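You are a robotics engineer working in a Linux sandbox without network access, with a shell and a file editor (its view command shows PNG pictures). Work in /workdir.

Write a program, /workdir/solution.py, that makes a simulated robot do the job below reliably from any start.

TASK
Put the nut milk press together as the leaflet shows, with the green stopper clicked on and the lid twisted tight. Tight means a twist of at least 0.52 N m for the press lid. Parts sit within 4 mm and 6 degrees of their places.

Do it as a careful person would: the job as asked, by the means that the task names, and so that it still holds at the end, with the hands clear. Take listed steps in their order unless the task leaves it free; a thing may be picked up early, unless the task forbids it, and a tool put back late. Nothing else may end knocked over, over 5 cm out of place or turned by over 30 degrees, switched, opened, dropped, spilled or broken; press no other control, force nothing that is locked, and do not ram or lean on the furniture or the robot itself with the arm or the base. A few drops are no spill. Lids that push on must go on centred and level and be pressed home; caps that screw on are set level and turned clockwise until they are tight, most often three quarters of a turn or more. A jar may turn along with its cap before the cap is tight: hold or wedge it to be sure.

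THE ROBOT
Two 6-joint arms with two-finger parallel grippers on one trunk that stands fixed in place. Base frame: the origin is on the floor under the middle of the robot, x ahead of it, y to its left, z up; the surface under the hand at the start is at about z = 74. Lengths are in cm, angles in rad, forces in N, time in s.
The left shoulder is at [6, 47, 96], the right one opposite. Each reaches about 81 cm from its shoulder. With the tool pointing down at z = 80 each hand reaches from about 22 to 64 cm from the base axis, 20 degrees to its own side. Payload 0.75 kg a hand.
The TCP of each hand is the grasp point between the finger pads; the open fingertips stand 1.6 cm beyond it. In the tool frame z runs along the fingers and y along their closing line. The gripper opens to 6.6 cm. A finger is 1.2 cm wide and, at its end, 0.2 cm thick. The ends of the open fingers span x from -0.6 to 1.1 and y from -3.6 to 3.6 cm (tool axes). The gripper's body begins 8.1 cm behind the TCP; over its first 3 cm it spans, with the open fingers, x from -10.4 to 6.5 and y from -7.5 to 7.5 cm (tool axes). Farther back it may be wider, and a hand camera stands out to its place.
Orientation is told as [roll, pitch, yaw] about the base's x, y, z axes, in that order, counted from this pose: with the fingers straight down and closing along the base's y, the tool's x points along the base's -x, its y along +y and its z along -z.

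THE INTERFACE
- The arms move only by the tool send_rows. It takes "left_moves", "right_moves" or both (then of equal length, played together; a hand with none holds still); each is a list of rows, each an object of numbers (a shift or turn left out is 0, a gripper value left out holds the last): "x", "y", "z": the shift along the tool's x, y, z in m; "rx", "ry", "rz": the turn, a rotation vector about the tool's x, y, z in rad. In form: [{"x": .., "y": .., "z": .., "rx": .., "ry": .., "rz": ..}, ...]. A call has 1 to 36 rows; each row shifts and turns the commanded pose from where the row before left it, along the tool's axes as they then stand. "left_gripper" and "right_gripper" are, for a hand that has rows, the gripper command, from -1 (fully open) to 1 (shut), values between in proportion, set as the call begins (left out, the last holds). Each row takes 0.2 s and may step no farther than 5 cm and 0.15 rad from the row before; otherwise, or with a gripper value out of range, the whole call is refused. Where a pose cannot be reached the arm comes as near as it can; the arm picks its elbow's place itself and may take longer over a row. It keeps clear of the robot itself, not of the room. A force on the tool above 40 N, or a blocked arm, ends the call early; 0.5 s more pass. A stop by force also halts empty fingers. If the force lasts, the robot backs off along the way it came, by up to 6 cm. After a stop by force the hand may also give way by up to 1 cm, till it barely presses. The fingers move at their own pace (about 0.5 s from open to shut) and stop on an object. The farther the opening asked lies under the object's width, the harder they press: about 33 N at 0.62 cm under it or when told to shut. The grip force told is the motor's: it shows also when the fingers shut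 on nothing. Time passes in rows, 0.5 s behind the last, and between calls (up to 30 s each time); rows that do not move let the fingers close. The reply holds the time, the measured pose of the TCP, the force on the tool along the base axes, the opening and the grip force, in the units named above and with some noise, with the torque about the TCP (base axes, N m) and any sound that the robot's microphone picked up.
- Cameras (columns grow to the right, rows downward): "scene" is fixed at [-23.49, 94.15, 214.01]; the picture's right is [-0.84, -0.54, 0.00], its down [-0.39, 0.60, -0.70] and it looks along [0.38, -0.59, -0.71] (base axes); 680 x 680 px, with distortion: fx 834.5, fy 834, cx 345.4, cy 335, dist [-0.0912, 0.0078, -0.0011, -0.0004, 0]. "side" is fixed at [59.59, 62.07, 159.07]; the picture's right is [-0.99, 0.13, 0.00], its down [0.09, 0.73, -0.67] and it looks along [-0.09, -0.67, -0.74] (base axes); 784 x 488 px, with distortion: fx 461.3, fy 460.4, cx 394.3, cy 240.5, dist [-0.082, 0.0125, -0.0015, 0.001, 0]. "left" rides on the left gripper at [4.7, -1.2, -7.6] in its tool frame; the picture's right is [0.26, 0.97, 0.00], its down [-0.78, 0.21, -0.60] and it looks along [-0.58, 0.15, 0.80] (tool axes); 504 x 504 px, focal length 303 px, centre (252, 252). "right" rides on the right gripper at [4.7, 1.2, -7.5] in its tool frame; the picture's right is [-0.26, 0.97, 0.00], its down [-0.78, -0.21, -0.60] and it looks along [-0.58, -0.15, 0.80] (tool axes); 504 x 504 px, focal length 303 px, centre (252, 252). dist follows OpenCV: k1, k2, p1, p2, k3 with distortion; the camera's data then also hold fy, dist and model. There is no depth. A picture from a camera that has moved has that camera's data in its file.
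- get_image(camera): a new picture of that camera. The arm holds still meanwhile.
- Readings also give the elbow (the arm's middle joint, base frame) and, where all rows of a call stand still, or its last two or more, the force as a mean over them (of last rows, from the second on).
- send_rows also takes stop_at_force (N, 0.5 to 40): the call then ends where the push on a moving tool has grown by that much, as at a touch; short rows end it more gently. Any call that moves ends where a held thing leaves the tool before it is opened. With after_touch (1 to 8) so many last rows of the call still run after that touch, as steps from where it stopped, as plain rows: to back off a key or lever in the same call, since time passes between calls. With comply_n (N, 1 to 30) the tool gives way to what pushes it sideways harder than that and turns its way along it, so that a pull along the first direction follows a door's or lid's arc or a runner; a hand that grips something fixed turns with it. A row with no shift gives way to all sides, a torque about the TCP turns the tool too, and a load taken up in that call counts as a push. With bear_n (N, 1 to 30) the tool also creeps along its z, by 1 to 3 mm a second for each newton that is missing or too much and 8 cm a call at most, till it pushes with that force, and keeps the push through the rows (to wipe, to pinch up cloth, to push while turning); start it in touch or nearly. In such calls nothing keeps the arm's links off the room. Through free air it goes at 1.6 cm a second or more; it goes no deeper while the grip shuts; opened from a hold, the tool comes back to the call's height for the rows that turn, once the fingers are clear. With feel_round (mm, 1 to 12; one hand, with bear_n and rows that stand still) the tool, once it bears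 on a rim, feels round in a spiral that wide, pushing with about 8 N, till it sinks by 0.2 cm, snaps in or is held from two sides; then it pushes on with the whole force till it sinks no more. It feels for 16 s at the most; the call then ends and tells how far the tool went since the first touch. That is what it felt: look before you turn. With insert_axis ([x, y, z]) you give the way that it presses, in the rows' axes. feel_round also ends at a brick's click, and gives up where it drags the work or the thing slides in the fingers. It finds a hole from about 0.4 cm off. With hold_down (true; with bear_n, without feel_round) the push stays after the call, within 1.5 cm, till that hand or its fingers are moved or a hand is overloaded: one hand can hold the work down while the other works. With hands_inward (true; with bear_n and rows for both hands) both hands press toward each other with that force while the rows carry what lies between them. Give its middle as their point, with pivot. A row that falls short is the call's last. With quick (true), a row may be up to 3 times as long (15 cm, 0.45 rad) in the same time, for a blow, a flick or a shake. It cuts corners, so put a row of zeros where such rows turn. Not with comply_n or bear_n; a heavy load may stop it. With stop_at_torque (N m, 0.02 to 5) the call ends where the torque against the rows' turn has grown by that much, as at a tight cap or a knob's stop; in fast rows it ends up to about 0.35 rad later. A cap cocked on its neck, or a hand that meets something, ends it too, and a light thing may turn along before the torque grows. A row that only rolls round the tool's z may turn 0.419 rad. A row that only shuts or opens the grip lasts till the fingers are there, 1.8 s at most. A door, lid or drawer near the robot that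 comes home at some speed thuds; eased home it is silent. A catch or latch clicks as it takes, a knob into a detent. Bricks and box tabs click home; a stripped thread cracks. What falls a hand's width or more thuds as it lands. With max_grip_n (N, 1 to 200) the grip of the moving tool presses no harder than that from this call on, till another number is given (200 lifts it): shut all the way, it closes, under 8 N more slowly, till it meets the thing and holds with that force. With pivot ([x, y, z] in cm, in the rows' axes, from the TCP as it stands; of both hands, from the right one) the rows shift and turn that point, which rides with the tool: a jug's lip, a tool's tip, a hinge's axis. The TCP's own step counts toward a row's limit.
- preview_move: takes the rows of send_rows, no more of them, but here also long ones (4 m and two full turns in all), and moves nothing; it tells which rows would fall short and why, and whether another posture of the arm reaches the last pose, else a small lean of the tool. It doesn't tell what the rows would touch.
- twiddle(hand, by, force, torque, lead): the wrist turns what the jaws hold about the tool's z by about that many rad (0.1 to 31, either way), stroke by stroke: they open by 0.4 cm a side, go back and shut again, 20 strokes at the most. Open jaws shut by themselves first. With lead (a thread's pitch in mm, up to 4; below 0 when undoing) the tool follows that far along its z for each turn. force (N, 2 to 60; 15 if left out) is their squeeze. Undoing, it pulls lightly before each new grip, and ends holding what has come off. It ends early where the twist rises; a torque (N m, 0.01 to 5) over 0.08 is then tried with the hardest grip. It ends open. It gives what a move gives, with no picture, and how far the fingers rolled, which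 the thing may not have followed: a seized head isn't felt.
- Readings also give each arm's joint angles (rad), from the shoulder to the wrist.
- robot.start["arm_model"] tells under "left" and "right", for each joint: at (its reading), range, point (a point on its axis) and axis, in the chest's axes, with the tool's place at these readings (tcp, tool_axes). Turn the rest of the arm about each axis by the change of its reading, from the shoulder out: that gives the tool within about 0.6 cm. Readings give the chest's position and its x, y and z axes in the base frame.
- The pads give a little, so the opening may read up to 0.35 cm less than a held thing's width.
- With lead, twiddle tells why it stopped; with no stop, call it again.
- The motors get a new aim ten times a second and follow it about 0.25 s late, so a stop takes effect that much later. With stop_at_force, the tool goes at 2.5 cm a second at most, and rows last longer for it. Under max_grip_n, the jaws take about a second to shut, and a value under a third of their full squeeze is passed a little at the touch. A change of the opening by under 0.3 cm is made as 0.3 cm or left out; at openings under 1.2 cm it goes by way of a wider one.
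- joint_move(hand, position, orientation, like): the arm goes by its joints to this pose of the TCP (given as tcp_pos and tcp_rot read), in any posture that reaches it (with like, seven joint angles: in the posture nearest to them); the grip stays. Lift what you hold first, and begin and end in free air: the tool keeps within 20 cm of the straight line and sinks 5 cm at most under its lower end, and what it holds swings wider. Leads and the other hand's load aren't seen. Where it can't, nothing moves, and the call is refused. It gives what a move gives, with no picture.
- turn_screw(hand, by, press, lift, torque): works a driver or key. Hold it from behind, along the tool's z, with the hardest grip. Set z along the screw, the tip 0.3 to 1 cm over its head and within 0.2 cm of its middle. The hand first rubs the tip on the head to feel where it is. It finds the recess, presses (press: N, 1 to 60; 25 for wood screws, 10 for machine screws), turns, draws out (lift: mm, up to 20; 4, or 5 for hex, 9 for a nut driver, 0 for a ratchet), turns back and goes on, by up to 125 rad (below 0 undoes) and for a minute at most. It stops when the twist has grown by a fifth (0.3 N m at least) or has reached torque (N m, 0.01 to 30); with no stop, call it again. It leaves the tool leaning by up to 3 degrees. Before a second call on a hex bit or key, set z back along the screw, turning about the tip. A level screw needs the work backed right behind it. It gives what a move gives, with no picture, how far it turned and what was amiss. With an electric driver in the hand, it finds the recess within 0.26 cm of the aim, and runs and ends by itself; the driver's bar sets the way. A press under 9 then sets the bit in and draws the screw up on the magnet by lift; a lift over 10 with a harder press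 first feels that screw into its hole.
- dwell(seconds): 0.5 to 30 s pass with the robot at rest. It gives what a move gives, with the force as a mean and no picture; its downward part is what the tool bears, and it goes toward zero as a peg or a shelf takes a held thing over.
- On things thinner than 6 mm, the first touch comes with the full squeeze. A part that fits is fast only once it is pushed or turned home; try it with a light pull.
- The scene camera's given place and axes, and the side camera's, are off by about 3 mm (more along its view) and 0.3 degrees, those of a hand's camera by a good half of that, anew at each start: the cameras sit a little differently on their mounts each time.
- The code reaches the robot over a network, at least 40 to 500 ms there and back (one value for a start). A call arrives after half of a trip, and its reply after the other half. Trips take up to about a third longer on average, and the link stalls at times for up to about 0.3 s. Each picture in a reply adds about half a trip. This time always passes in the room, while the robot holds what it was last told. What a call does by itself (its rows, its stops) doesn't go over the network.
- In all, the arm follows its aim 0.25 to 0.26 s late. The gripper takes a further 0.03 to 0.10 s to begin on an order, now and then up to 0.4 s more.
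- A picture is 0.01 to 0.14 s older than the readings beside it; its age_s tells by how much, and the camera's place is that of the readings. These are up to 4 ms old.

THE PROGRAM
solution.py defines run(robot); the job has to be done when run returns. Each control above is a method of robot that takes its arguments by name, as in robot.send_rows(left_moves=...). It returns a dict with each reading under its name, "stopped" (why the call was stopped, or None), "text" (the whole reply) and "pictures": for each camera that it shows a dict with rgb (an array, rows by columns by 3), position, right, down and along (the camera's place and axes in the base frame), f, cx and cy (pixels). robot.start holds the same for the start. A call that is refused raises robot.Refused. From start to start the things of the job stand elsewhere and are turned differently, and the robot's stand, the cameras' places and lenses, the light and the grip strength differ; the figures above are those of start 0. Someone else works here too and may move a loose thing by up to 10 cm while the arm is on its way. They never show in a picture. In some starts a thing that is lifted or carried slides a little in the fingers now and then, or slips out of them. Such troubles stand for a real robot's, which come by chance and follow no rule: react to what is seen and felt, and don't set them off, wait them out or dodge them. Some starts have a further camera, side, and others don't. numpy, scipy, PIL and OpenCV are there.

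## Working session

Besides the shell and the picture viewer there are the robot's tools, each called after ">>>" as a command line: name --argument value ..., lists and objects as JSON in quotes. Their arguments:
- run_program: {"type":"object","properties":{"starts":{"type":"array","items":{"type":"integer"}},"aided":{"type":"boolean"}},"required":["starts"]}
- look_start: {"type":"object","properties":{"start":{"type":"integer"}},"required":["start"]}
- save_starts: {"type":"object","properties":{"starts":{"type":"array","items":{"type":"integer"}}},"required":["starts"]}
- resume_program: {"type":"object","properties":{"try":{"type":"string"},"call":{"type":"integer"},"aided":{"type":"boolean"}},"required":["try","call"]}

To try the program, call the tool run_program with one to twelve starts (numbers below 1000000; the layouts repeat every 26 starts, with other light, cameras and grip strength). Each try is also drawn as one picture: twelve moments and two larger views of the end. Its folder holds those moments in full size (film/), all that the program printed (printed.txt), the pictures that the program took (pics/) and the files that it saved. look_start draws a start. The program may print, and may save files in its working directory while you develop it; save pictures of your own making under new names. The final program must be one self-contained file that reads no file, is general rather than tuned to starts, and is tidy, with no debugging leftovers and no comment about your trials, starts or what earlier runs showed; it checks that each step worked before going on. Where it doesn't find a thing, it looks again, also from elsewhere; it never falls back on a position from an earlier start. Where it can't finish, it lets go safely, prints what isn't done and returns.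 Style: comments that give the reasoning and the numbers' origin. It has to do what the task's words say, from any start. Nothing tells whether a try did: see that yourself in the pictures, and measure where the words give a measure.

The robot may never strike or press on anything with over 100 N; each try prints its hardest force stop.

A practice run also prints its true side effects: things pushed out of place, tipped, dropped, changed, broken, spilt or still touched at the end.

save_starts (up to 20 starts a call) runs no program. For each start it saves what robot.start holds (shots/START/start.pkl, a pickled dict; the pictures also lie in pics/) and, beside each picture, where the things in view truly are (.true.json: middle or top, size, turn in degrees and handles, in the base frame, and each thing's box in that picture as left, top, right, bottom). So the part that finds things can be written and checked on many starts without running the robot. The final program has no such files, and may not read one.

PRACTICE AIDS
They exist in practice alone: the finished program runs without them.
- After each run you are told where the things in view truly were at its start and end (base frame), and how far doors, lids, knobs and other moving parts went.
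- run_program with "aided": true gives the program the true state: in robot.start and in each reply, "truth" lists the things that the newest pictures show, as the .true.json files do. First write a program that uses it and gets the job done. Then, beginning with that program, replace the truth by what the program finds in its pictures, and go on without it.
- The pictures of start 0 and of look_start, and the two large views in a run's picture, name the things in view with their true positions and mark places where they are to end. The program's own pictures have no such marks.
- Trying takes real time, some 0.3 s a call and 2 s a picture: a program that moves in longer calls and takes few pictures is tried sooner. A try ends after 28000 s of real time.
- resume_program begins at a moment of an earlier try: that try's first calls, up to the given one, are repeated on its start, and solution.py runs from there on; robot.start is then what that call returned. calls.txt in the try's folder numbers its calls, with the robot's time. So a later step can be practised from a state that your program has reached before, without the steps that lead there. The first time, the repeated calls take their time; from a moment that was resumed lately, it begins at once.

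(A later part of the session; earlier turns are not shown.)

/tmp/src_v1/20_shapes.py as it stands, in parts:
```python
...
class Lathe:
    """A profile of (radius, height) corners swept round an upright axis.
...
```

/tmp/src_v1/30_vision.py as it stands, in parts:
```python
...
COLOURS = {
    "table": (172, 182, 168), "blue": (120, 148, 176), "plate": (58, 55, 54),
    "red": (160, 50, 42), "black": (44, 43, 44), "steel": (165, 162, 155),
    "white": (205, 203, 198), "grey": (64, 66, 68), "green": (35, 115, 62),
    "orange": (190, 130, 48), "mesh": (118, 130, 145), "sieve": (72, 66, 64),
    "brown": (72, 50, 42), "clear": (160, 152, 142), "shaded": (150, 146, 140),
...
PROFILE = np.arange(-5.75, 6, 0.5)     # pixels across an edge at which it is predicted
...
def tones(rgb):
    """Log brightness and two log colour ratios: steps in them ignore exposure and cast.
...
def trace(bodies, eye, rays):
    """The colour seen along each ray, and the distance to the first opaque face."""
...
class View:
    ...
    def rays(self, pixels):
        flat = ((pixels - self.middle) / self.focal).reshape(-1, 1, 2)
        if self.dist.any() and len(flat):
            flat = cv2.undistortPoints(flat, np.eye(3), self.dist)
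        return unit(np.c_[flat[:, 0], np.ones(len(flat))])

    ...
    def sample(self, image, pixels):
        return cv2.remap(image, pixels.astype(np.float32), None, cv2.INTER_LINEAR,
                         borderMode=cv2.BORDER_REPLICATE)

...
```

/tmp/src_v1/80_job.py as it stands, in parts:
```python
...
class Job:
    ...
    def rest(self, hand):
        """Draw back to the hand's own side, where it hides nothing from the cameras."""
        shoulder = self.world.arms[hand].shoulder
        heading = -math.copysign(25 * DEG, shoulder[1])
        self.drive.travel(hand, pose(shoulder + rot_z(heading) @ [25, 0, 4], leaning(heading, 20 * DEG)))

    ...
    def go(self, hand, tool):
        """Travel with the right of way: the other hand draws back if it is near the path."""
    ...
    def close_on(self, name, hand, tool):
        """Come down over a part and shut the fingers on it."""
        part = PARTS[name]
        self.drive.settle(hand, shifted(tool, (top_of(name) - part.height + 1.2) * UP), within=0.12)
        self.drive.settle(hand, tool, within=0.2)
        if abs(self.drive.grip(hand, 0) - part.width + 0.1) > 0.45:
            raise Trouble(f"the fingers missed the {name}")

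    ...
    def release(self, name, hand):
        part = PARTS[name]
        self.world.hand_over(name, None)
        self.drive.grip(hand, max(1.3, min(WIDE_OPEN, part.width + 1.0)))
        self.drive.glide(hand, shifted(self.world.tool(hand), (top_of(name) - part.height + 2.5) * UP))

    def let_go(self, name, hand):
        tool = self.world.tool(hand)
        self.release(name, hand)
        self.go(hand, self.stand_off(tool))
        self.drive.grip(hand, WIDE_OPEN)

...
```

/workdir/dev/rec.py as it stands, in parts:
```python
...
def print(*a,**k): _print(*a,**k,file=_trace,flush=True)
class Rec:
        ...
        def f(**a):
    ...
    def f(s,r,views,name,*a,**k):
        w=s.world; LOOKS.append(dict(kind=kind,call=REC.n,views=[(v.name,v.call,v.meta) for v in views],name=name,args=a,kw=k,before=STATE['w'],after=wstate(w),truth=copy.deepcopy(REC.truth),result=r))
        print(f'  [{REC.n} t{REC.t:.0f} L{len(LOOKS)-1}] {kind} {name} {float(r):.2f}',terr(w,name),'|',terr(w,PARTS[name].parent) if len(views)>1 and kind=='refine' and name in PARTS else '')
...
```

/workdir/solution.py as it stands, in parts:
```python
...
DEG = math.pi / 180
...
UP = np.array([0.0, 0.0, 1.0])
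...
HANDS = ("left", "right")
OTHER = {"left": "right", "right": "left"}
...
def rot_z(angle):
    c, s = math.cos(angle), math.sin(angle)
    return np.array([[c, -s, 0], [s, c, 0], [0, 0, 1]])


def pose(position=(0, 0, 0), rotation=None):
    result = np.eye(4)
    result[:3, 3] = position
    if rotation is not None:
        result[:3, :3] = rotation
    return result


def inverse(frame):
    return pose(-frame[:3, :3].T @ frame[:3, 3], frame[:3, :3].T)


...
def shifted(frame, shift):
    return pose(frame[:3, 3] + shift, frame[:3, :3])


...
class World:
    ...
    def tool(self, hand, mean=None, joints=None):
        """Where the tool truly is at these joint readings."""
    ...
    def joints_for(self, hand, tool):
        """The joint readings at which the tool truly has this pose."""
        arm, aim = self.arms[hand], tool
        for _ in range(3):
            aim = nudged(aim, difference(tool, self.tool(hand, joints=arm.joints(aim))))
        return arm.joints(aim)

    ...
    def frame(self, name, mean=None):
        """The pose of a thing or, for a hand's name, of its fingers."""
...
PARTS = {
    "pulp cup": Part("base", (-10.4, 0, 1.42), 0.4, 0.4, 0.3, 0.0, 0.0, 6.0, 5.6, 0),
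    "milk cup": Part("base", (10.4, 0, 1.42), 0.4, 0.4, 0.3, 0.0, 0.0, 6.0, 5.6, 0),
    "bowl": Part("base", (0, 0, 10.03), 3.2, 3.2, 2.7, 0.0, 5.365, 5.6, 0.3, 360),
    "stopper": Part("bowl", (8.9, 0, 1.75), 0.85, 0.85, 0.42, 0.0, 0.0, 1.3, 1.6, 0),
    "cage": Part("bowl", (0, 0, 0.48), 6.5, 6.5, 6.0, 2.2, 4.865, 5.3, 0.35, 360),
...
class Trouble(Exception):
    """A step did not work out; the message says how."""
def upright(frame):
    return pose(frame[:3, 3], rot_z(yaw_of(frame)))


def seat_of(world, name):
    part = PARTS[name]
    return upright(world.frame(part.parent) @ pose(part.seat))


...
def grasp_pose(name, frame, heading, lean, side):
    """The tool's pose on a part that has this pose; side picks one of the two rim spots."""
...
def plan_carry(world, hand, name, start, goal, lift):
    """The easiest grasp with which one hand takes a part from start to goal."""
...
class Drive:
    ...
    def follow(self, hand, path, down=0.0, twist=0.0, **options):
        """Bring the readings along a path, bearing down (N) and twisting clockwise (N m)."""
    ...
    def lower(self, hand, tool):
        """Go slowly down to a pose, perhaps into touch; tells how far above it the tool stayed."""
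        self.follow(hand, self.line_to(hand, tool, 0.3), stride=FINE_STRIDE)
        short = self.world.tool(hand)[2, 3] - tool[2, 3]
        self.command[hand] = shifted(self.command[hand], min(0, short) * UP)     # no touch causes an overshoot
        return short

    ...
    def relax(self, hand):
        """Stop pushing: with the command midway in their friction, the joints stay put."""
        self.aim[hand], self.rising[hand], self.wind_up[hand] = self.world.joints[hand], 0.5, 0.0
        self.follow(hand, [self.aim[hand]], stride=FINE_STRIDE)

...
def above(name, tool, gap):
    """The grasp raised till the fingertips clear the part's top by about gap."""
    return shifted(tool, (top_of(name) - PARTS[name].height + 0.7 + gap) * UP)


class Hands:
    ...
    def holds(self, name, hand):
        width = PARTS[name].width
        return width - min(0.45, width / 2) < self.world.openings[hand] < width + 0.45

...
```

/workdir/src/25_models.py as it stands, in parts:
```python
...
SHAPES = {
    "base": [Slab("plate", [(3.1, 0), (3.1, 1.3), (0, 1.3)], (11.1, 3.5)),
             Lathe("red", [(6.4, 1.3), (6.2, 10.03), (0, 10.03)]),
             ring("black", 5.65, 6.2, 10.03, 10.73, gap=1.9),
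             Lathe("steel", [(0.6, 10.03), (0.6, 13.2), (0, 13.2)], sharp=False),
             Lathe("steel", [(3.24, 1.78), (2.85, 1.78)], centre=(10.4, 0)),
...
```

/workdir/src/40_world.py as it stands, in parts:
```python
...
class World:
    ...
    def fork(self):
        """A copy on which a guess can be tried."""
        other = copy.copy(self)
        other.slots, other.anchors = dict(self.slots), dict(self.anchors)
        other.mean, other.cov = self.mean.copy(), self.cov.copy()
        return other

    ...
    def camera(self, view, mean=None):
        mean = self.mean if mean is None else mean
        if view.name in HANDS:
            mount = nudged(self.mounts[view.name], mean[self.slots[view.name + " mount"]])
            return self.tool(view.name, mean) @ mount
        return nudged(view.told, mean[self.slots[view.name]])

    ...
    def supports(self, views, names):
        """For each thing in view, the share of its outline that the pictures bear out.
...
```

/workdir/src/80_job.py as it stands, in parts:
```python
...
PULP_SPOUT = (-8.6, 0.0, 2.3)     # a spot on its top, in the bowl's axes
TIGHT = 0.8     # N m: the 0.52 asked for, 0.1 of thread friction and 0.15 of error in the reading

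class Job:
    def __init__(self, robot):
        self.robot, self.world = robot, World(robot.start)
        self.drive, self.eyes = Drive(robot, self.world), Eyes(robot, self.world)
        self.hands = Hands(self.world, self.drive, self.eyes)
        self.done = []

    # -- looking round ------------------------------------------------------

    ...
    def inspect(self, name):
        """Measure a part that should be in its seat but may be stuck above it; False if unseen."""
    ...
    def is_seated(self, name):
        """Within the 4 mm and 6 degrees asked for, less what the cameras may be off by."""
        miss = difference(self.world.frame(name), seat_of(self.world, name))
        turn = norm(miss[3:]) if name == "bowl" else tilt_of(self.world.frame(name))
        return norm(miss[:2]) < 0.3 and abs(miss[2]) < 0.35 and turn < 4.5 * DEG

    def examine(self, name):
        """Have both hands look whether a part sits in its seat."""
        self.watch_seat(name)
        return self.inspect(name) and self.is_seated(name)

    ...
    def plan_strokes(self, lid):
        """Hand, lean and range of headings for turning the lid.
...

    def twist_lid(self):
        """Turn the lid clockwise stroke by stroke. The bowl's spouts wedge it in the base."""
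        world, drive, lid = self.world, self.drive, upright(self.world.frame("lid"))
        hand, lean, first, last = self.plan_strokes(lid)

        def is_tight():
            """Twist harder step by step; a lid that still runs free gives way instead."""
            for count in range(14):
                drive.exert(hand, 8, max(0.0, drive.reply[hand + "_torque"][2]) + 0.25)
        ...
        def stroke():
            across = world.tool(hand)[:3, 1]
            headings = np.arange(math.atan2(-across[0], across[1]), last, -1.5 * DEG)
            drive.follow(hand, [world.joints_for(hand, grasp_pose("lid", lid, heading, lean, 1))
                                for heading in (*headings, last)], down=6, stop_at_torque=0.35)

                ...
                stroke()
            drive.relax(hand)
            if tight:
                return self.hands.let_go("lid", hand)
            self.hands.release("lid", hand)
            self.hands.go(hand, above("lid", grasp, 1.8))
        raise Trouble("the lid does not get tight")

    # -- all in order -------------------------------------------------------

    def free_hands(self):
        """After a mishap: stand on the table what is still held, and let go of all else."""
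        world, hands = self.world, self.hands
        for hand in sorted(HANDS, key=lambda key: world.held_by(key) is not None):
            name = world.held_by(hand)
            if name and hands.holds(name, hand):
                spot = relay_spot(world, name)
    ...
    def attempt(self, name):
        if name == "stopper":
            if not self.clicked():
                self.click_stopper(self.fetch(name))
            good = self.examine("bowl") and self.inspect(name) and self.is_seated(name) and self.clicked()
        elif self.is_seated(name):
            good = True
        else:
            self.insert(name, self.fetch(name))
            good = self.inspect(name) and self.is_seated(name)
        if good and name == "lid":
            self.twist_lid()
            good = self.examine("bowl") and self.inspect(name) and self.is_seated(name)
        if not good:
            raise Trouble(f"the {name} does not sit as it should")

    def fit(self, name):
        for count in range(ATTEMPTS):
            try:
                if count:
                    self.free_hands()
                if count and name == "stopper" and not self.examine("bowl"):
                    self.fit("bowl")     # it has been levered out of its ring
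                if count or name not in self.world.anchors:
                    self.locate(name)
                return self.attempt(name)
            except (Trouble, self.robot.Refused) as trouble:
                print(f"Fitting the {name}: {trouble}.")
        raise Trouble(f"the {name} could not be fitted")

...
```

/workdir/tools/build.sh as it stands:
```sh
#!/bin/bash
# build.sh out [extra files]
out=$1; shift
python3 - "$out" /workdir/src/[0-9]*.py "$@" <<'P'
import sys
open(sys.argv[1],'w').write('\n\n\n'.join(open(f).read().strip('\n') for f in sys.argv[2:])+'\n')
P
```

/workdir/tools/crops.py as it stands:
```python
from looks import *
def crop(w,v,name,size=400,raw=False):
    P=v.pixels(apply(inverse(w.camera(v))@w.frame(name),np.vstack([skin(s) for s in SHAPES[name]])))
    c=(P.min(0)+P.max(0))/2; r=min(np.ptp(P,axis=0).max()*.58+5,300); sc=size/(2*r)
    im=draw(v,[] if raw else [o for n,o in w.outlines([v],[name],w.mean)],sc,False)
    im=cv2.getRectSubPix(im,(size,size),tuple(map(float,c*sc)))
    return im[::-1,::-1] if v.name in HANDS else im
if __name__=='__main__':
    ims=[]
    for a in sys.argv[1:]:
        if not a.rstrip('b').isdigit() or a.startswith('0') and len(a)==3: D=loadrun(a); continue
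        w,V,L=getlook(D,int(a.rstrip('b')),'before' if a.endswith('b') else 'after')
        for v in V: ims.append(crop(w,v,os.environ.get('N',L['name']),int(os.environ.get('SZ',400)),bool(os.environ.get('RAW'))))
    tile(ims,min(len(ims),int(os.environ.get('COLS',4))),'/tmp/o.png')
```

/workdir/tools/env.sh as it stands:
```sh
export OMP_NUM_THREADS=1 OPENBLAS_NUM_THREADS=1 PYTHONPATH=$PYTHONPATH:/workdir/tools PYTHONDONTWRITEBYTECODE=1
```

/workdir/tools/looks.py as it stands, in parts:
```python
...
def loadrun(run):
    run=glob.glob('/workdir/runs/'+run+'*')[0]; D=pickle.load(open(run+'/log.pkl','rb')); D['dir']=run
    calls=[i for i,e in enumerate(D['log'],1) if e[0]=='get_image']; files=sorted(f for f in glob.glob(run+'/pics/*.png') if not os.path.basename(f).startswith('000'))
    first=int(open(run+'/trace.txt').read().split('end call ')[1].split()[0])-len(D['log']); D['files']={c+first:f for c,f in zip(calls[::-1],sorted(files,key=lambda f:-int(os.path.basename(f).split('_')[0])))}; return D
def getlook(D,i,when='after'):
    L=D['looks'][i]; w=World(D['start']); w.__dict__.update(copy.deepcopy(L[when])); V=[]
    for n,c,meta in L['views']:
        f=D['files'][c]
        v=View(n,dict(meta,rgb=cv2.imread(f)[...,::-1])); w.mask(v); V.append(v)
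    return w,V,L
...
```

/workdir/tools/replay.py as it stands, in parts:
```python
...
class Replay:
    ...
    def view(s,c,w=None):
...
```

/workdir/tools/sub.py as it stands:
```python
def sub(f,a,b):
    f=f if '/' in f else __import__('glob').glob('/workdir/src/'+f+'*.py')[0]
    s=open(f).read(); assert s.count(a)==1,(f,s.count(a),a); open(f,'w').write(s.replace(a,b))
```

```bash
cd /workdir; . tools/env.sh; python3 - <<'E'
from sub import sub
sub('30','''    """The colour seen along each ray, and the distance to the first opaque face."""''','''    """Along each ray: the first opaque face's colour and distance, and the haze before it."""''')
sub('30','''    for near, t, light in veils:
''','''    haze = np.zeros_like(colour)
    for near, t, light in veils:
''')
sub('30','''        colour[near] = through * colour[near] + (1 - through) * own
    return colour, depth
''','''        colour[near], haze[near] = through * colour[near], through * haze[near] + (1 - through) * own
    return colour, depth, haze
''')
sub('30','_, distance = trace(robot, camera[:3, 3], rays @ camera[:3, :3].T)','distance = trace(robot, camera[:3, 3], rays @ camera[:3, :3].T)[1]')
sub('30','spacing_px=5.0, margin=0.0):','spacing_px=5.0, margin=0.0, placed=True):')
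sub('30','''        colour, _ = trace(bodies, camera[:3, 3], view.rays(across) @ camera[:3, :3].T)
        steps = np.diff(tones(colour).reshape(len(points), len(PROFILE), 3), axis=1)
''','''        colour, _, haze = trace(bodies, camera[:3, 3], view.rays(across) @ camera[:3, :3].T)
        colour, haze = (each.reshape(len(points), len(PROFILE), 3) for each in (colour, haze))
        if placed and haze.any() and ADAPT:
            # Clear plastic darkens a lit ground but brightens a shaded one, so the picture is asked.
            ground = (view.sample(view.rgb, across) - haze).mean(axis=1) / colour.mean(axis=1)
            if ADAPT==2: ground=ground.mean(axis=1,keepdims=True)
            colour = colour * np.where(haze.any(axis=1), np.clip(ground, *CLIP), 1)[:, None]
        colour = colour + haze
        steps = np.diff(tones(colour), axis=1)
''')
sub('30','''        colour = colour.reshape(len(points), len(PROFILE), 3)[keep]
        blurred = tones(gaussian_filter1d(colour, ''','''        blurred = tones(gaussian_filter1d(colour[keep], ''')
sub('30','LENS_BLUR = 1.0','ADAPT=1;CLIP=(.2,2)\nLENS_BLUR = 1.0')
E
cat > /tmp/adapt.py <<'E'
from looks import *
import off
data=[]
for run in ['016_start0']+[f'019_start{i}' for i in range(1,9)]:
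    D=loadrun(run); n=collections.Counter()
    for i,L in enumerate(D['looks']):
        if L['name'] in('lid','bowl') and L['kind']=='refine' and n[L['name']]<6:
            n[L['name']]+=1; w,V,L=getlook(D,i); data.append((run,i,w,V,L['name']))
def ev(tag):
    s=np.array([w.supports(V,[n]).get(n,0) for _,_,w,V,n in data]); lid=np.array([d[4]=='lid' for d in data]); f=[]
    for _,_,w,V,n in data[::3]:
        t=w.fork(); t.mean[t.slots[n][:3]]+=[.25,-.25,.3]; f.append(t.supports(V,[n]).get(n,0))
    print(tag,'lid',np.percentile(s[lid],[0,10,50]),'bowl',np.percentile(s[~lid],[0,10,50]),'false',np.percentile(f,[50,90]),flush=True)
for a,clip,c in [(0,0,1),(1,(.2,2),1),(2,(.2,2),1),(2,(.2,2),.88),(1,(.2,2),.88),(2,(.2,2),.78),(2,(.4,2),.88)]:
    off.ADAPT=a; off.CLIP=clip; COLOURS['clear']=tuple(np.array((160,152,142))*c); ev((a,clip,c))
E
python3 /tmp/adapt.py
```

```text
(0, 0, 1) lid [0.24 0.46 0.57] bowl [0.28 0.37 0.58] false [0.28 0.36]
(1, (0.2, 2), 1) lid [0.18 0.36 0.51] bowl [0.2  0.4  0.59] false [0.21 0.29]
(2, (0.2, 2), 1) lid [0.23 0.4  0.54] bowl [0.27 0.42 0.58] false [0.22 0.31]
(2, (0.2, 2), 0.88) lid [0.38 0.53 0.63] bowl [0.3  0.43 0.61] false [0.25 0.33]
(1, (0.2, 2), 0.88) lid [0.24 0.41 0.62] bowl [0.24 0.42 0.59] false [0.22 0.32]
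(2, (0.2, 2), 0.78) lid [0.46 0.54 0.63] bowl [0.24 0.44 0.6 ] false [0.27 0.35]
(2, (0.4, 2), 0.88) lid [0.38 0.53 0.63] bowl [0.3  0.43 0.61] false [0.25 0.33]
```

```bash
cd /workdir; . tools/env.sh; python3 - <<'E'
from sub import sub
sub('30','ADAPT=1;CLIP=(.2,2)\n','')
sub('30',' and ADAPT:',':')
sub('30','''            ground = (view.sample(view.rgb, across) - haze).mean(axis=1) / colour.mean(axis=1)
            if ADAPT==2: ground=ground.mean(axis=1,keepdims=True)
            colour = colour * np.where(haze.any(axis=1), np.clip(ground, *CLIP), 1)[:, None]
''','''            ground = (view.sample(view.rgb, across) - haze).sum(axis=(1, 2)) / colour.sum(axis=(1, 2))
            colour = colour * np.where(haze.any(axis=(1, 2)), np.clip(ground, 0.2, 2), 1)[:, None, None]
''')
sub('30','"clear": (160, 152, 142)','"clear": (134, 128, 119)')
sub('50','3.0 if name == "stopper" else 6.0)','3.0 if name == "stopper" else 6.0, placed=False)')
E
grep -n "SEAT auger" -B1 runs/019_start*/trace.txt | grep refine | cut -c1-120; RAW=1 SZ=260 COLS=6 python3 tools/crops.py 019_start1 74b 75b 019_start3 $(grep "SEAT auger" -B1 runs/019_start3/trace.txt | grep -o " L[0-9]*" | tr -d ' L' | sed 's/$/b/') 019_start2 68b;cp /tmp/o.png /tmp/o1.png; SZ=260 COLS=6 python3 tools/crops.py 019_start1 74b 75 019_start3 $(grep "SEAT auger" -B1 runs/019_start3/trace.txt | grep -o " L[0-9]*" | tr -d ' L' | sed 's/$/b/') 019_start2 68; python3 -c "
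import cv2,numpy as np
cv2.imwrite('/tmp/o.png',np.vstack([cv2.imread('/tmp/o1.png'),cv2.imread('/tmp/o.png')]))"
```

```text
runs/019_start1/trace.txt-185-  [342 t570 L74] refine auger 0.35 auger: err [0.79 0.99 2.02] tilt 16.7/0 | base: err [-0
runs/019_start1/trace.txt-188-  [354 t586 L75] refine auger 0.38 auger: err [-0.25 -0.29  0.14] tilt 0.3/0 | base: err [
runs/019_start2/trace.txt-165-  [298 t547 L68] refine auger 0.45 auger: err [-0.17  0.01  0.07] tilt 0.1/0 | base: err [
runs/019_start3/trace.txt-168-  [309 t593 L66] refine auger 0.39 auger: err [2.95 0.11 1.46] tilt 30.6/0 | base: err [ 0
runs/019_start3/trace.txt-171-  [321 t610 L67] refine auger 0.35 auger: err [ 0.14 -0.01  0.09] tilt 0.3/0 | base: err [
runs/019_start4/trace.txt-146-  [264 t412 L57] refine auger 0.43 auger: err [ 0.06 -0.02  0.1 ] tilt 0.1/0 | base: err [
runs/019_start5/trace.txt-169-  [324 t672 L69] refine auger 0.36 auger: err [ 0.09 -0.3   0.08] tilt 0.6/0 | base: err [
runs/019_start6/trace.txt-164-  [296 t451 L64] refine auger 0.50 auger: err [-0.04 -0.5   0.05] tilt 0.7/0 | base: err [
runs/019_start7/trace.txt-162-  [296 t516 L65] refine auger 0.39 auger: err [-0.16  0.07  0.04] tilt 0.1/0 | base: err [
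runs/019_start8/trace.txt-220-  [437 t709 L90] refine auger 0.40 auger: err [-0.47 -0.05  0.03] tilt 0.1/0 | base: err [
```

View /tmp/o.png

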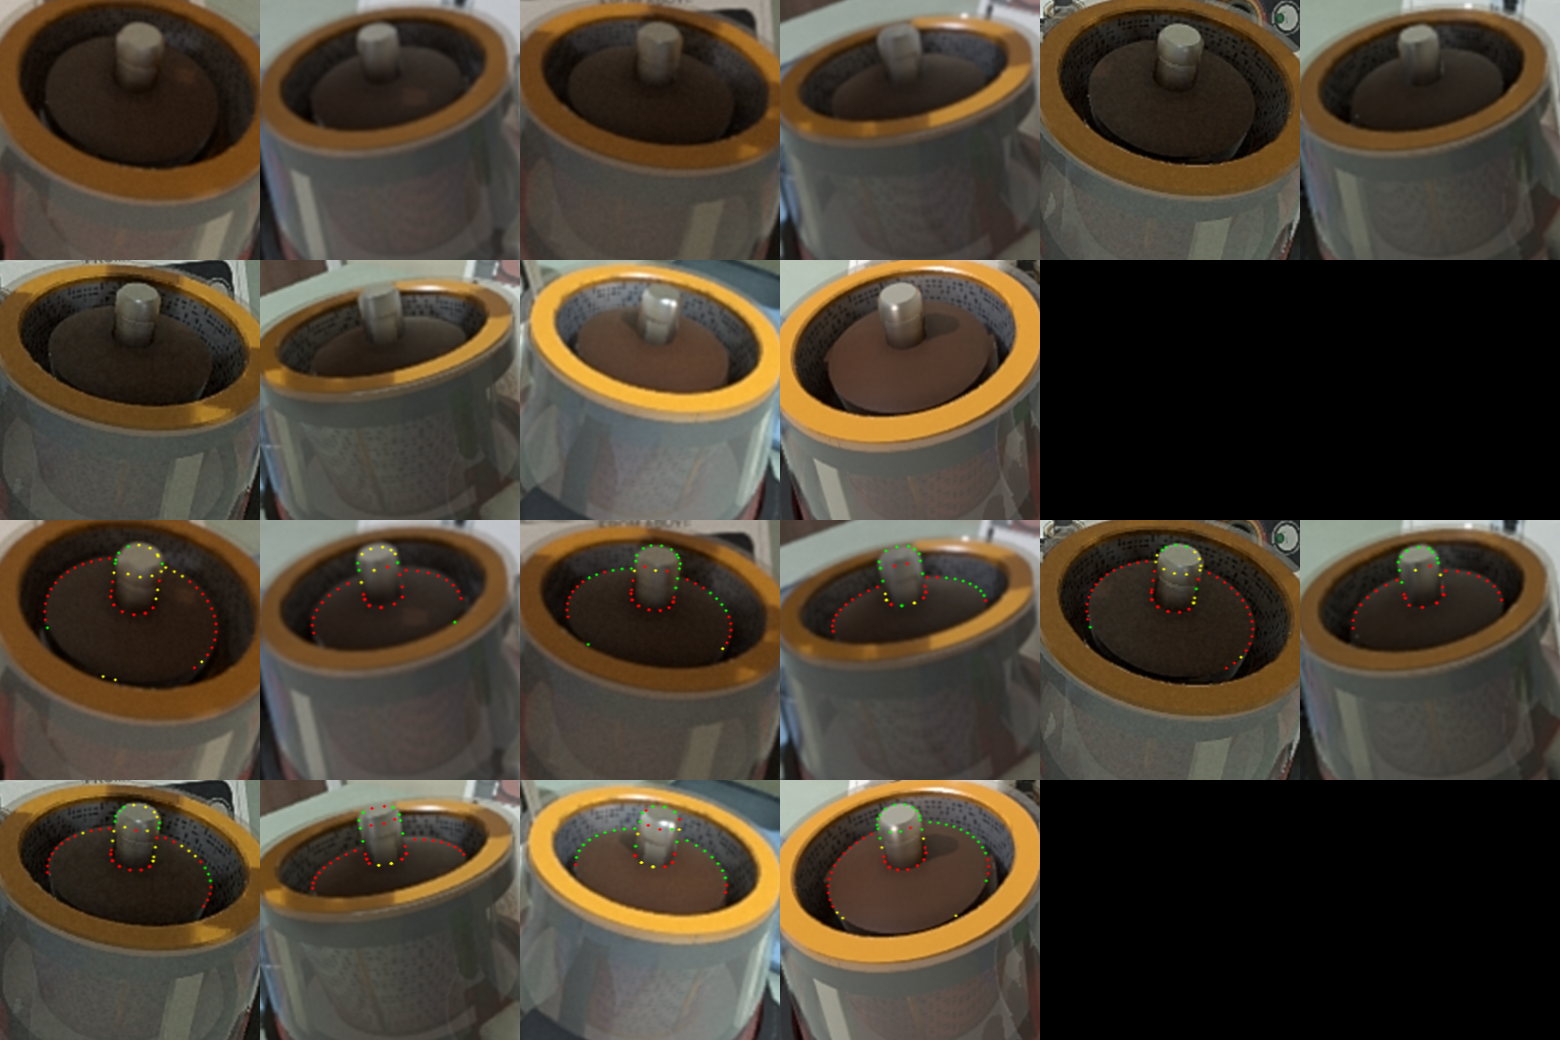

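```bash
cd /workdir; . tools/env.sh; sed -n 1,75p src/20_shapes.py; cat > /tmp/aug.py <<'E'
from looks import *
data=[]
for run in ['016_start0']+[f'019_start{i}' for i in range(1,9)]:
    D=loadrun(run)
    for name in('auger','strainer'):
        I=[i for i,L in enumerate(D['looks']) if L['name']==name and L['kind']=='refine']
        for k,i in enumerate((I[0],I[-2],I[-1])): data.append((name,k,*getlook(D,i)[:2]))
def ev(tag):
    S=collections.defaultdict(list)
    for n,k,w,V in data: S[n,k].append(w.supports(V,[n]).get(n,0))
    print(tag,*[f'{n[0]}{k} {min(v):.2f}/{np.median(v):.2f}' for (n,k),v in S.items()],flush=True)
ev('now')
A=SHAPES['auger']; SHAPES['auger']=A[:2]+[Lathe("steel", [(0.8, 5.62), (0.8, 6.2)],sharp=False),Lathe("steel", [(0.8, 6.2), (0.8, 7.28), (0.65, 7.5), (0, 7.5)])]
ev('knob')
S0=SHAPES['strainer']
for z in (3,4,4.6):
  for low in('soot','black'):
    r=2.95+(z-.3)/5.75*1.17
    SHAPES['strainer']=S0[:2]+[Lathe("sieve", [(4.12, 6.05), (r,z)], sharp=False),Lathe(low, [(r,z), (2.95, 0.3), (0, 0.3)], sharp=False)]; ev((z,low))
E
python3 /tmp/aug.py
```

```text
# ---------------------------------------------------------------------------
# Shapes: what a ray hits, and where edges are to be expected
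# ---------------------------------------------------------------------------


def along_line(start, end, spacing):
    """Points and tangents on a straight edge, kept off its corners."""
    start, end = np.asarray(start, float), np.asarray(end, float)
    count = int(norm(end - start) / spacing + 0.3)
    share = (np.arange(count)[:, None] + 0.5) / max(count, 1)
    return start + share * (end - start), np.tile(unit(end - start), (count, 1))


class Lathe:
    """A profile of (radius, height) corners swept round an upright axis.

    The profile runs outward along the underside, up the outside and inward over
    the top, so the solid is always on its left. With gap, the shape is cut away
    where |y| is smaller than that.
    """

    def __init__(self, material, profile, centre=(0.0, 0.0), gap=0.0, sharp=True):
        self.material, self.gap, self.sharp = material, gap, sharp
        self.profile = np.array(profile, float)
        self.centre = np.array([*centre, 0.0])
        self.start = self.profile[:-1]
        self.step = np.diff(self.profile, axis=0)
        self.normal = unit(self.step[:, ::-1] * [1, -1])

    def hits(self, origin, rays):
        """Distance, upward part of the normal and cosine of incidence, per ray and face."""
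        origin = origin - self.centre
        (r0, z0), (dr, dz), (nr, nz) = self.start.T, self.step.T, self.normal.T
        x, y, z = rays.T[:, :, None]
        flat, mixed, offset = x * x + y * y, origin[0] * x + origin[1] * y, origin[:2] @ origin[:2]
        g0, g1 = nr * r0 - nz * (origin[2] - z0), -nz * z
        a, b, c = nr * nr * flat - g1 * g1, nr * nr * mixed - g0 * g1, nr * nr * offset - g0 * g0
        with np.errstate(all="ignore"):
            t = np.where(nr == 0, -g0 / g1, (-b - np.sign(nr) * np.sqrt(b * b - a * c)) / a)
            radius = np.sqrt(offset + 2 * mixed * t + flat * t * t)
            share = np.where(nr == 0, (radius - r0) / dr, (origin[2] + t * z - z0) / dz)
            facing = -(nr * (mixed + flat * t) / radius + nz * z)
            good = (t > 0) & (share >= 0) & (share <= 1) & (facing > 0)
            if self.gap:
                good &= abs(origin[1] + t * y) > self.gap
        return np.where(good, t, np.inf), np.broadcast_to(nz, t.shape), np.where(good, facing, 0)

    def edges(self, eye, spacing):
        """The circles at the profile's corners and the outlines of its walls."""
        eye = eye - self.centre
        for radius, height in np.unique(self.profile, axis=0):
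            if radius > 0:
                angle = np.linspace(0, 2 * math.pi, max(8, int(6.28 * radius / spacing)), False)
                c, s = np.cos(angle), np.sin(angle)
                keep = abs(radius * s) >= 1.1 * self.gap
                yield (np.c_[radius * c, radius * s, 0 * c + height][keep] + self.centre,
                       np.c_[-s, c, 0 * c][keep])
        for (r0, z0), (dr, dz), (nr, nz) in zip(self.start, self.step, self.normal):
            cosine = (nr * r0 + nz * (z0 - eye[2])) / (nr * norm(eye[:2]) + 1e-12)
            for side in (-1, 1) if abs(cosine) < 1 else ():
                turn = rot_z(math.atan2(eye[1], eye[0]) + side * math.acos(cosine))
                yield along_line(turn @ [r0, 0, z0] + self.centre,
                                 turn @ [r0 + dr, 0, z0 + dz] + self.centre, spacing)

    def bounds(self):
        radius, top = self.profile.max(axis=0)
        return self.centre + [[-radius, -radius, self.profile[:, 1].min()], [radius, radius, top]]

    def distance(self, points):
        """Distance from the upright cylinder that encloses the shape (negative inside)."""
        radius, top = self.profile.max(axis=0)
        aside = norm((points - self.centre)[..., :2], axis=-1) - radius
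        above = np.maximum(points[..., 2] - top, self.profile[:, 1].min() - points[..., 2])
        return np.where((aside > 0) & (above > 0), np.hypot(aside, above), np.maximum(aside, above))

now a0 0.58/0.71 a1 0.45/0.61 a2 0.32/0.40 s0 0.61/0.65 s1 0.55/0.61 s2 0.69/0.75
knob a0 0.65/0.76 a1 0.38/0.62 a2 0.38/0.46 s0 0.61/0.65 s1 0.55/0.61 s2 0.69/0.75
(3, 'soot') a0 0.65/0.76 a1 0.38/0.62 a2 0.38/0.46 s0 0.60/0.67 s1 0.54/0.61 s2 0.69/0.75
(3, 'black') a0 0.65/0.76 a1 0.38/0.62 a2 0.38/0.45 s0 0.61/0.66 s1 0.55/0.61 s2 0.69/0.75
(4, 'soot') a0 0.65/0.76 a1 0.38/0.62 a2 0.42/0.51 s0 0.59/0.67 s1 0.54/0.59 s2 0.69/0.75
(4, 'black') a0 0.65/0.76 a1 0.38/0.62 a2 0.41/0.49 s0 0.61/0.66 s1 0.55/0.60 s2 0.69/0.75
(4.6, 'soot') a0 0.65/0.76 a1 0.38/0.62 a2 0.46/0.54 s0 0.59/0.67 s1 0.54/0.59 s2 0.68/0.75
(4.6, 'black') a0 0.65/0.76 a1 0.38/0.62 a2 0.42/0.55 s0 0.61/0.66 s1 0.55/0.60 s2 0.69/0.75
```

```bash
cd /workdir; . tools/env.sh; python3 - <<'E'
from sub import sub
sub('25','''Lathe("sieve", [(4.12, 6.05), (2.95, 0.3), (0, 0.3)], sharp=False)],''','''Lathe("sieve", [(4.12, 6.05), (3.82, 4.6)], sharp=False),
                 Lathe("soot", [(3.82, 4.6), (2.95, 0.3), (0, 0.3)], sharp=False)],''')
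sub('25','''Lathe("steel", [(0.8, 5.62), (0.8, 7.28), (0.65, 7.5), (0, 7.5)])],''','''Lathe("steel", [(0.8, 5.62), (0.8, 6.2)], sharp=False),     # mirrors the brown
              Lathe("steel", [(0.8, 6.2), (0.8, 7.28), (0.65, 7.5), (0, 7.5)])],''')
sub('70','''            options.append((share - handicap, share, prior, trial))
''','''            slot = world.slots[name]
            moved = (trial.mean - prior.mean)[slot]
            surprise = moved @ np.linalg.solve(prior.cov[np.ix_(slot, slot)], moved)     # 6 on average
            options.append((share - handicap - np.clip((surprise - 8) / 100, 0, 0.15), share, prior, trial))
''')
E
for r in 016_start0 016_start1 016_start3 019_start3 019_start4 019_start5 019_start6 019_start7 019_start8; do echo "-- $r"; sed -n '/== lid/,/strokes/p' runs/$r/trace.txt | sed -n '/last True/,$p' | grep -E "bowl: err|lower|settle" | tail -n +5 | sed 's/  */ /g; s/refine lid//; s/tilt.*bowl: err/|/; s/tilt.*//; s/\([ [-]\)0\./\1./g; s/\[[0-9]* t[0-9]* L[0-9]*\]//; s/\[[0-9]*\]//; s/lid: err//' | tr -d '\n' | cut -c1-900; echo; done
```

```text
-- 016_start0
   .54  [-.34 .05 -.01] | [-.4 -.03 .02]   settle x3 [-.01 -. -.04]  lower [ .03 .01 -.27] [.1, .0, 4.1] h .03  lower [.1 .09 .03] [-.7, -.9, 10.2] h .03   .56  [-.44 -.06 -. ] | [-.47 -.07 .02] 

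-- 016_start1

-- 016_start3

-- 019_start3
   .57  [ .07 -.08 .05] | [.09 . .04]   settle x2 [ .02 -.05 -.24]  lower [.02 .02 .11] [.7, -1.8, .7] h .41  lower [ .06 -.01 .1 ] [.5, -.9, 2.0] h .11   .59  [ .1 -.02 -.03] | [ .07 -.01 .05] 

-- 019_start4
   .58  [ .09 -.01 .01] | [ .05 -.03 .04]   settle x1 [ .03 -.03 .2 ]  lower [.07 .02 .32] [5.1, -6.1, .3] h .63  lower [.06 .12 .17] [3.8, -5.7, -.9] h .17  lower [.06 .12 .19] [4.0, -3.5, -2.0] h .19   .57  [ .1 -.02 -.03] | [ .05 -.02 .04] 

-- 019_start5
   .61  [ .03 -.34 . ] | [-.02 -.4 .03]   settle x1 [ .01 -.04 -.07]  lower [-.03 .03 -.1 ] [1.4, -1.4, 4.9] h .20  lower [.03 .01 .1 ] [.3, -.2, 1.7] h .10   .60  [ .08 -.31 -.02] | [ .08 -.3 .02] 

-- 019_start6
   .55  [-.09 -.47 .03] | [-.11 -.48 .03]   settle x1 [-. .04 .06]  lower [ .02 .03 -.12] [1.4, 1.5, .2] h .18  lower [-.02 .05 .07] [-2.9, -2.4, 3.8] h .07   .57  [-.04 -.53 .05] | [-. -.54 .04] 

-- 019_start7
   .57  [-.16 .07 .05] | [-.16 .07 . ]   settle x2 [ .07 -.01 -.24]  lower [.04 .03 .41] [-3.2, -3.1, 8.5] h .71  lower [.04 .04 .71] [-3.7, -3.5, 10.3] h .72   .58  [-.09 .05 .03] | [-.08 .06 .01]   settle x1 [.01 .01 .08]   .59  [-.12 .12 .03] | [-.09 .06 .01]   settle x1 [-.04 -.03 -.06]  lower [.08 .08 .34] [-1.4, -.6, 6.3] h .64  lower [.07 .07 .6 ] [-3.6, -2.1, 10.1] h .60  lower [.07 .07 .61] [-2.7, -3.0, 10.4] h .62  lower [.09 .08 .9 ] [-5.1, -4.8, 11.3] h .60   .56  [-.12 .06 .01] | [-. .16 .01]   settle x1 [-.01 .03 .19]   .57  [-.17 .02 . ] | [-.01 .16 .01]   settle x2 [-.01 -.03 -.1 ]  lower [ .02 .08 -.11] [-.2, -.2, 1.1] h .19  lower [.04 .09 .17] [-2.8, -3.0, 4.4] h .17   .61  [-.14 .04 -.02] | [-.12 .06 .01] 

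-- 019_start8
   .54  [-.5 -.12 -.01] | [-.5 -.13 .02]   settle x4 [ .04 -.09 .16]  lower [ .05 .02 -.26] [-2.4, -2.7, 5.7] h .04  lower [.06 .02 .04] [-2.1, -2.4, 5.1] h .04   .55  [-.46 -.11 -.01] | [-.46 -.12 .02] 
```

```bash
cd /workdir; . tools/env.sh; python3 - <<'E'
from sub import sub
s=open('src/80_job.py').read()
a=s.index('    def twist_lid(self):'); b=s.index('    # -- all in order')
s=s[:a]+'''    def wring(self, hand, span):
        """Turn the gripped lid clockwise by about span at most; tells whether it got tight.

        Fingers that slip far round a tight lid would tip the bowl. The twist grows
        by some 0.15 N m a degree, so it is read every 5 degrees, then every 1.2.
        """
        world, drive = self.world, self.drive
        axis = pose(world.frame("lid")[:3, 3])
        grip, turned, twist, resisting = inverse(axis) @ world.tool(hand), 0.0, 0.0, []
        while turned < span + 10 * DEG * bool(resisting):
            turns = turned + (1.2 if resisting else 5) * DEG * np.array([0.3, 0.7, 1, 1, 1])
            path = [world.joints_for(hand, axis @ pose(rotation=rot_z(-turn)) @ grip) for turn in turns]
            if not drive.follow(hand, path, down=10, twist=twist) or not self.hands.holds("lid", hand):
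                raise Trouble("the fingers lost their hold on the lid")
            turned, twist = turns[-1], max(0.0, drive.reply[hand + "_torque"][2])
            resisting = [*resisting, twist] if twist > 0.3 else []
            if len(resisting) > 1 and twist > TIGHT + 0.15:     # by this much single readings scatter
                return True
            if len(resisting) > 5:     # the fingers slip, so this is all that they can give
                return np.mean(resisting[-3:]) > TIGHT
        return False

    def twist_lid(self):
        """Turn the lid clockwise stroke by stroke. The bowl's spouts wedge it in the base."""
        hands, lid = self.hands, upright(self.world.frame("lid"))
        hand, lean, first, last = self.plan_strokes(lid)
        grasp = grasp_pose("lid", lid, first, lean, 1)
        hands.rest(OTHER[hand])
        for _ in range(3 + int(4 * math.pi / (first - last))):
            hands.go(hand, above("lid", grasp, 1.8))
            hands.close_on("lid", hand, grasp)
            self.threaded = True
            self.tight = self.wring(hand, first - last)
            self.drive.relax(hand)
            if self.tight:
                return hands.let_go("lid", hand)
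            hands.release("lid", hand)
        raise Trouble("the lid does not get tight")

    def reseat_bowl(self):
        """With the lid screwed on, a bowl that has ridden up on its ring is set back by the chute."""
        world, hands, lid = self.world, self.hands, self.world.frame("bowl") @ pose(PARTS["lid"].seat)
        carry = min((plan_carry(world, hand, "lid", lid, lid, 3.0) for hand in HANDS), key=lambda each: each.cost)
        if carry.cost == np.inf:
            raise Trouble("no hand can get at the lid")
        hand, grasp = carry.hand, grasp_pose("lid", lid, carry.heading, carry.lean, 1)
        hands.go(hand, above("lid", grasp, 1.8))
        hands.close_on("lid", hand, grasp)
        home = seat_of(world, "bowl") @ inverse(world.frame("bowl")) @ world.tool(hand)
        for height in (0.8, 0.0):     # the ring is 0.7 cm high
            self.drive.lower(hand, shifted(home, height * UP))
        hands.let_go("lid", hand)

'''+s[b:]
open('src/80_job.py','w').write(s)
sub('80','TIGHT = 0.8     # N m: the 0.52 asked for, 0.1 of thread friction and 0.15 of error in the reading','TIGHT = 0.64     # N m: the 0.52 asked for, and the 0.12 that is read while the lid runs free')
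sub('80','        self.done = []\n','        self.done = []\n        self.threaded = self.tight = False     # the lid\n')
sub('80','''        elif self.is_seated(name):
            good = True
''','''        elif name == "lid" and self.threaded:     # lifting it now would lift the bowl too
            if not self.examine("bowl"):
                self.reseat_bowl()
            good = self.examine("bowl") and self.inspect(name)
        elif self.is_seated(name):
            good = True
''')
sub('80','''            self.twist_lid()
            good =''','''            if not self.tight:
                self.twist_lid()
            good =''')
sub('80','if count or name not in self.world.anchors:','if (count or name not in self.world.anchors) and not (name == "lid" and self.threaded):')
E
echo '{"resume":"/workdir/runs/019_start8/ck_lid.pkl","until":"pusher"}' > dev/cfg.json; tools/build.sh solution.py dev/rec.py
```

```text
(no output)
```

>>> resume_program --try "019_start8" --call 437 --aided true

```text
start 8: the program ran to its end; ended at 852 s after 80 calls; force stops 0; side effects: none; picture: runs/020_start8/film.png
truly, at the start (base frame, cm): milk cup middle [43.3, -45.4, 78.2], turned -92.0 degrees; pulp cup middle [42.8, 31.3, 78.2], turned -87.0 degrees; press bowl middle [62.2, 23.7, 77.9], turned -87.0 degrees; wiper cage middle [46.3, 21.0, 77.4], turned -87.0 degrees; cone strainer middle [62.8, -31.6, 77.6], turned -92.0 degrees; auger middle [63.4, -45.1, 78.1], turned -92.0 degrees; pusher middle [53.4, -44.7, 77.7], turned -92.0 degrees; spout stopper middle [54.1, 13.8, 75.5], turned -87.0 degrees; press lid middle [49.3, -32.1, 77.8], turned -92.0 degrees; milk press motor base middle [55.5, -7.0, 80.6], turned -90.0 degrees
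truly, at the end (base frame, cm): milk cup middle [55.7, -17.3, 79.2], turned -32.0 degrees; pulp cup middle [55.4, 3.5, 79.2], turned -73.0 degrees; press bowl middle [55.5, -7.1, 87.5], turned -91.0 degrees; wiper cage middle [55.4, -7.1, 87.5], turned -92.0 degrees; cone strainer middle [55.6, -7.1, 87.7], turned -7.0 degrees; auger middle [55.5, -7.0, 88.6], turned -30.0 degrees; pusher middle [53.4, -44.7, 77.7], turned -92.0 degrees; spout stopper middle [55.3, -16.0, 86.9], turned -133.0 degrees; press lid middle [55.5, -7.1, 93.3], turned -147.0 degrees; milk press motor base middle [55.5, -7.0, 80.6], turned -90.0 degrees; milk press parts tray middle [53.7, 23.3, 74.5], turned -87.0 degrees; milk press fittings tray middle [54.1, -37.3, 74.5], turned -92.0 degrees; milk press leaflet middle [81.6, -8.9, 87.3], turned -91.0 degrees
truly, parts that move: brown gift box lid flap turns from 90 (shut) to 0 (open) degrees: 0 at the start, 0 to 0 on the way, 0 at the end; brown gift box lid turns from 90 (shut) to 0 (open) degrees: 0 at the start, 0 to 0 on the way, 0 at the end; brown gift box right lid wing turns from 90 (shut) to 0 (open) degrees: 0 at the start, 0 to 0 on the way, 0 at the end; brown gift box left lid wing turns from 90 (shut) to 0 (open) degrees: 0 at the start, 0 to 0 on the way, 0 at the end
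KeyboardInterrupt
```

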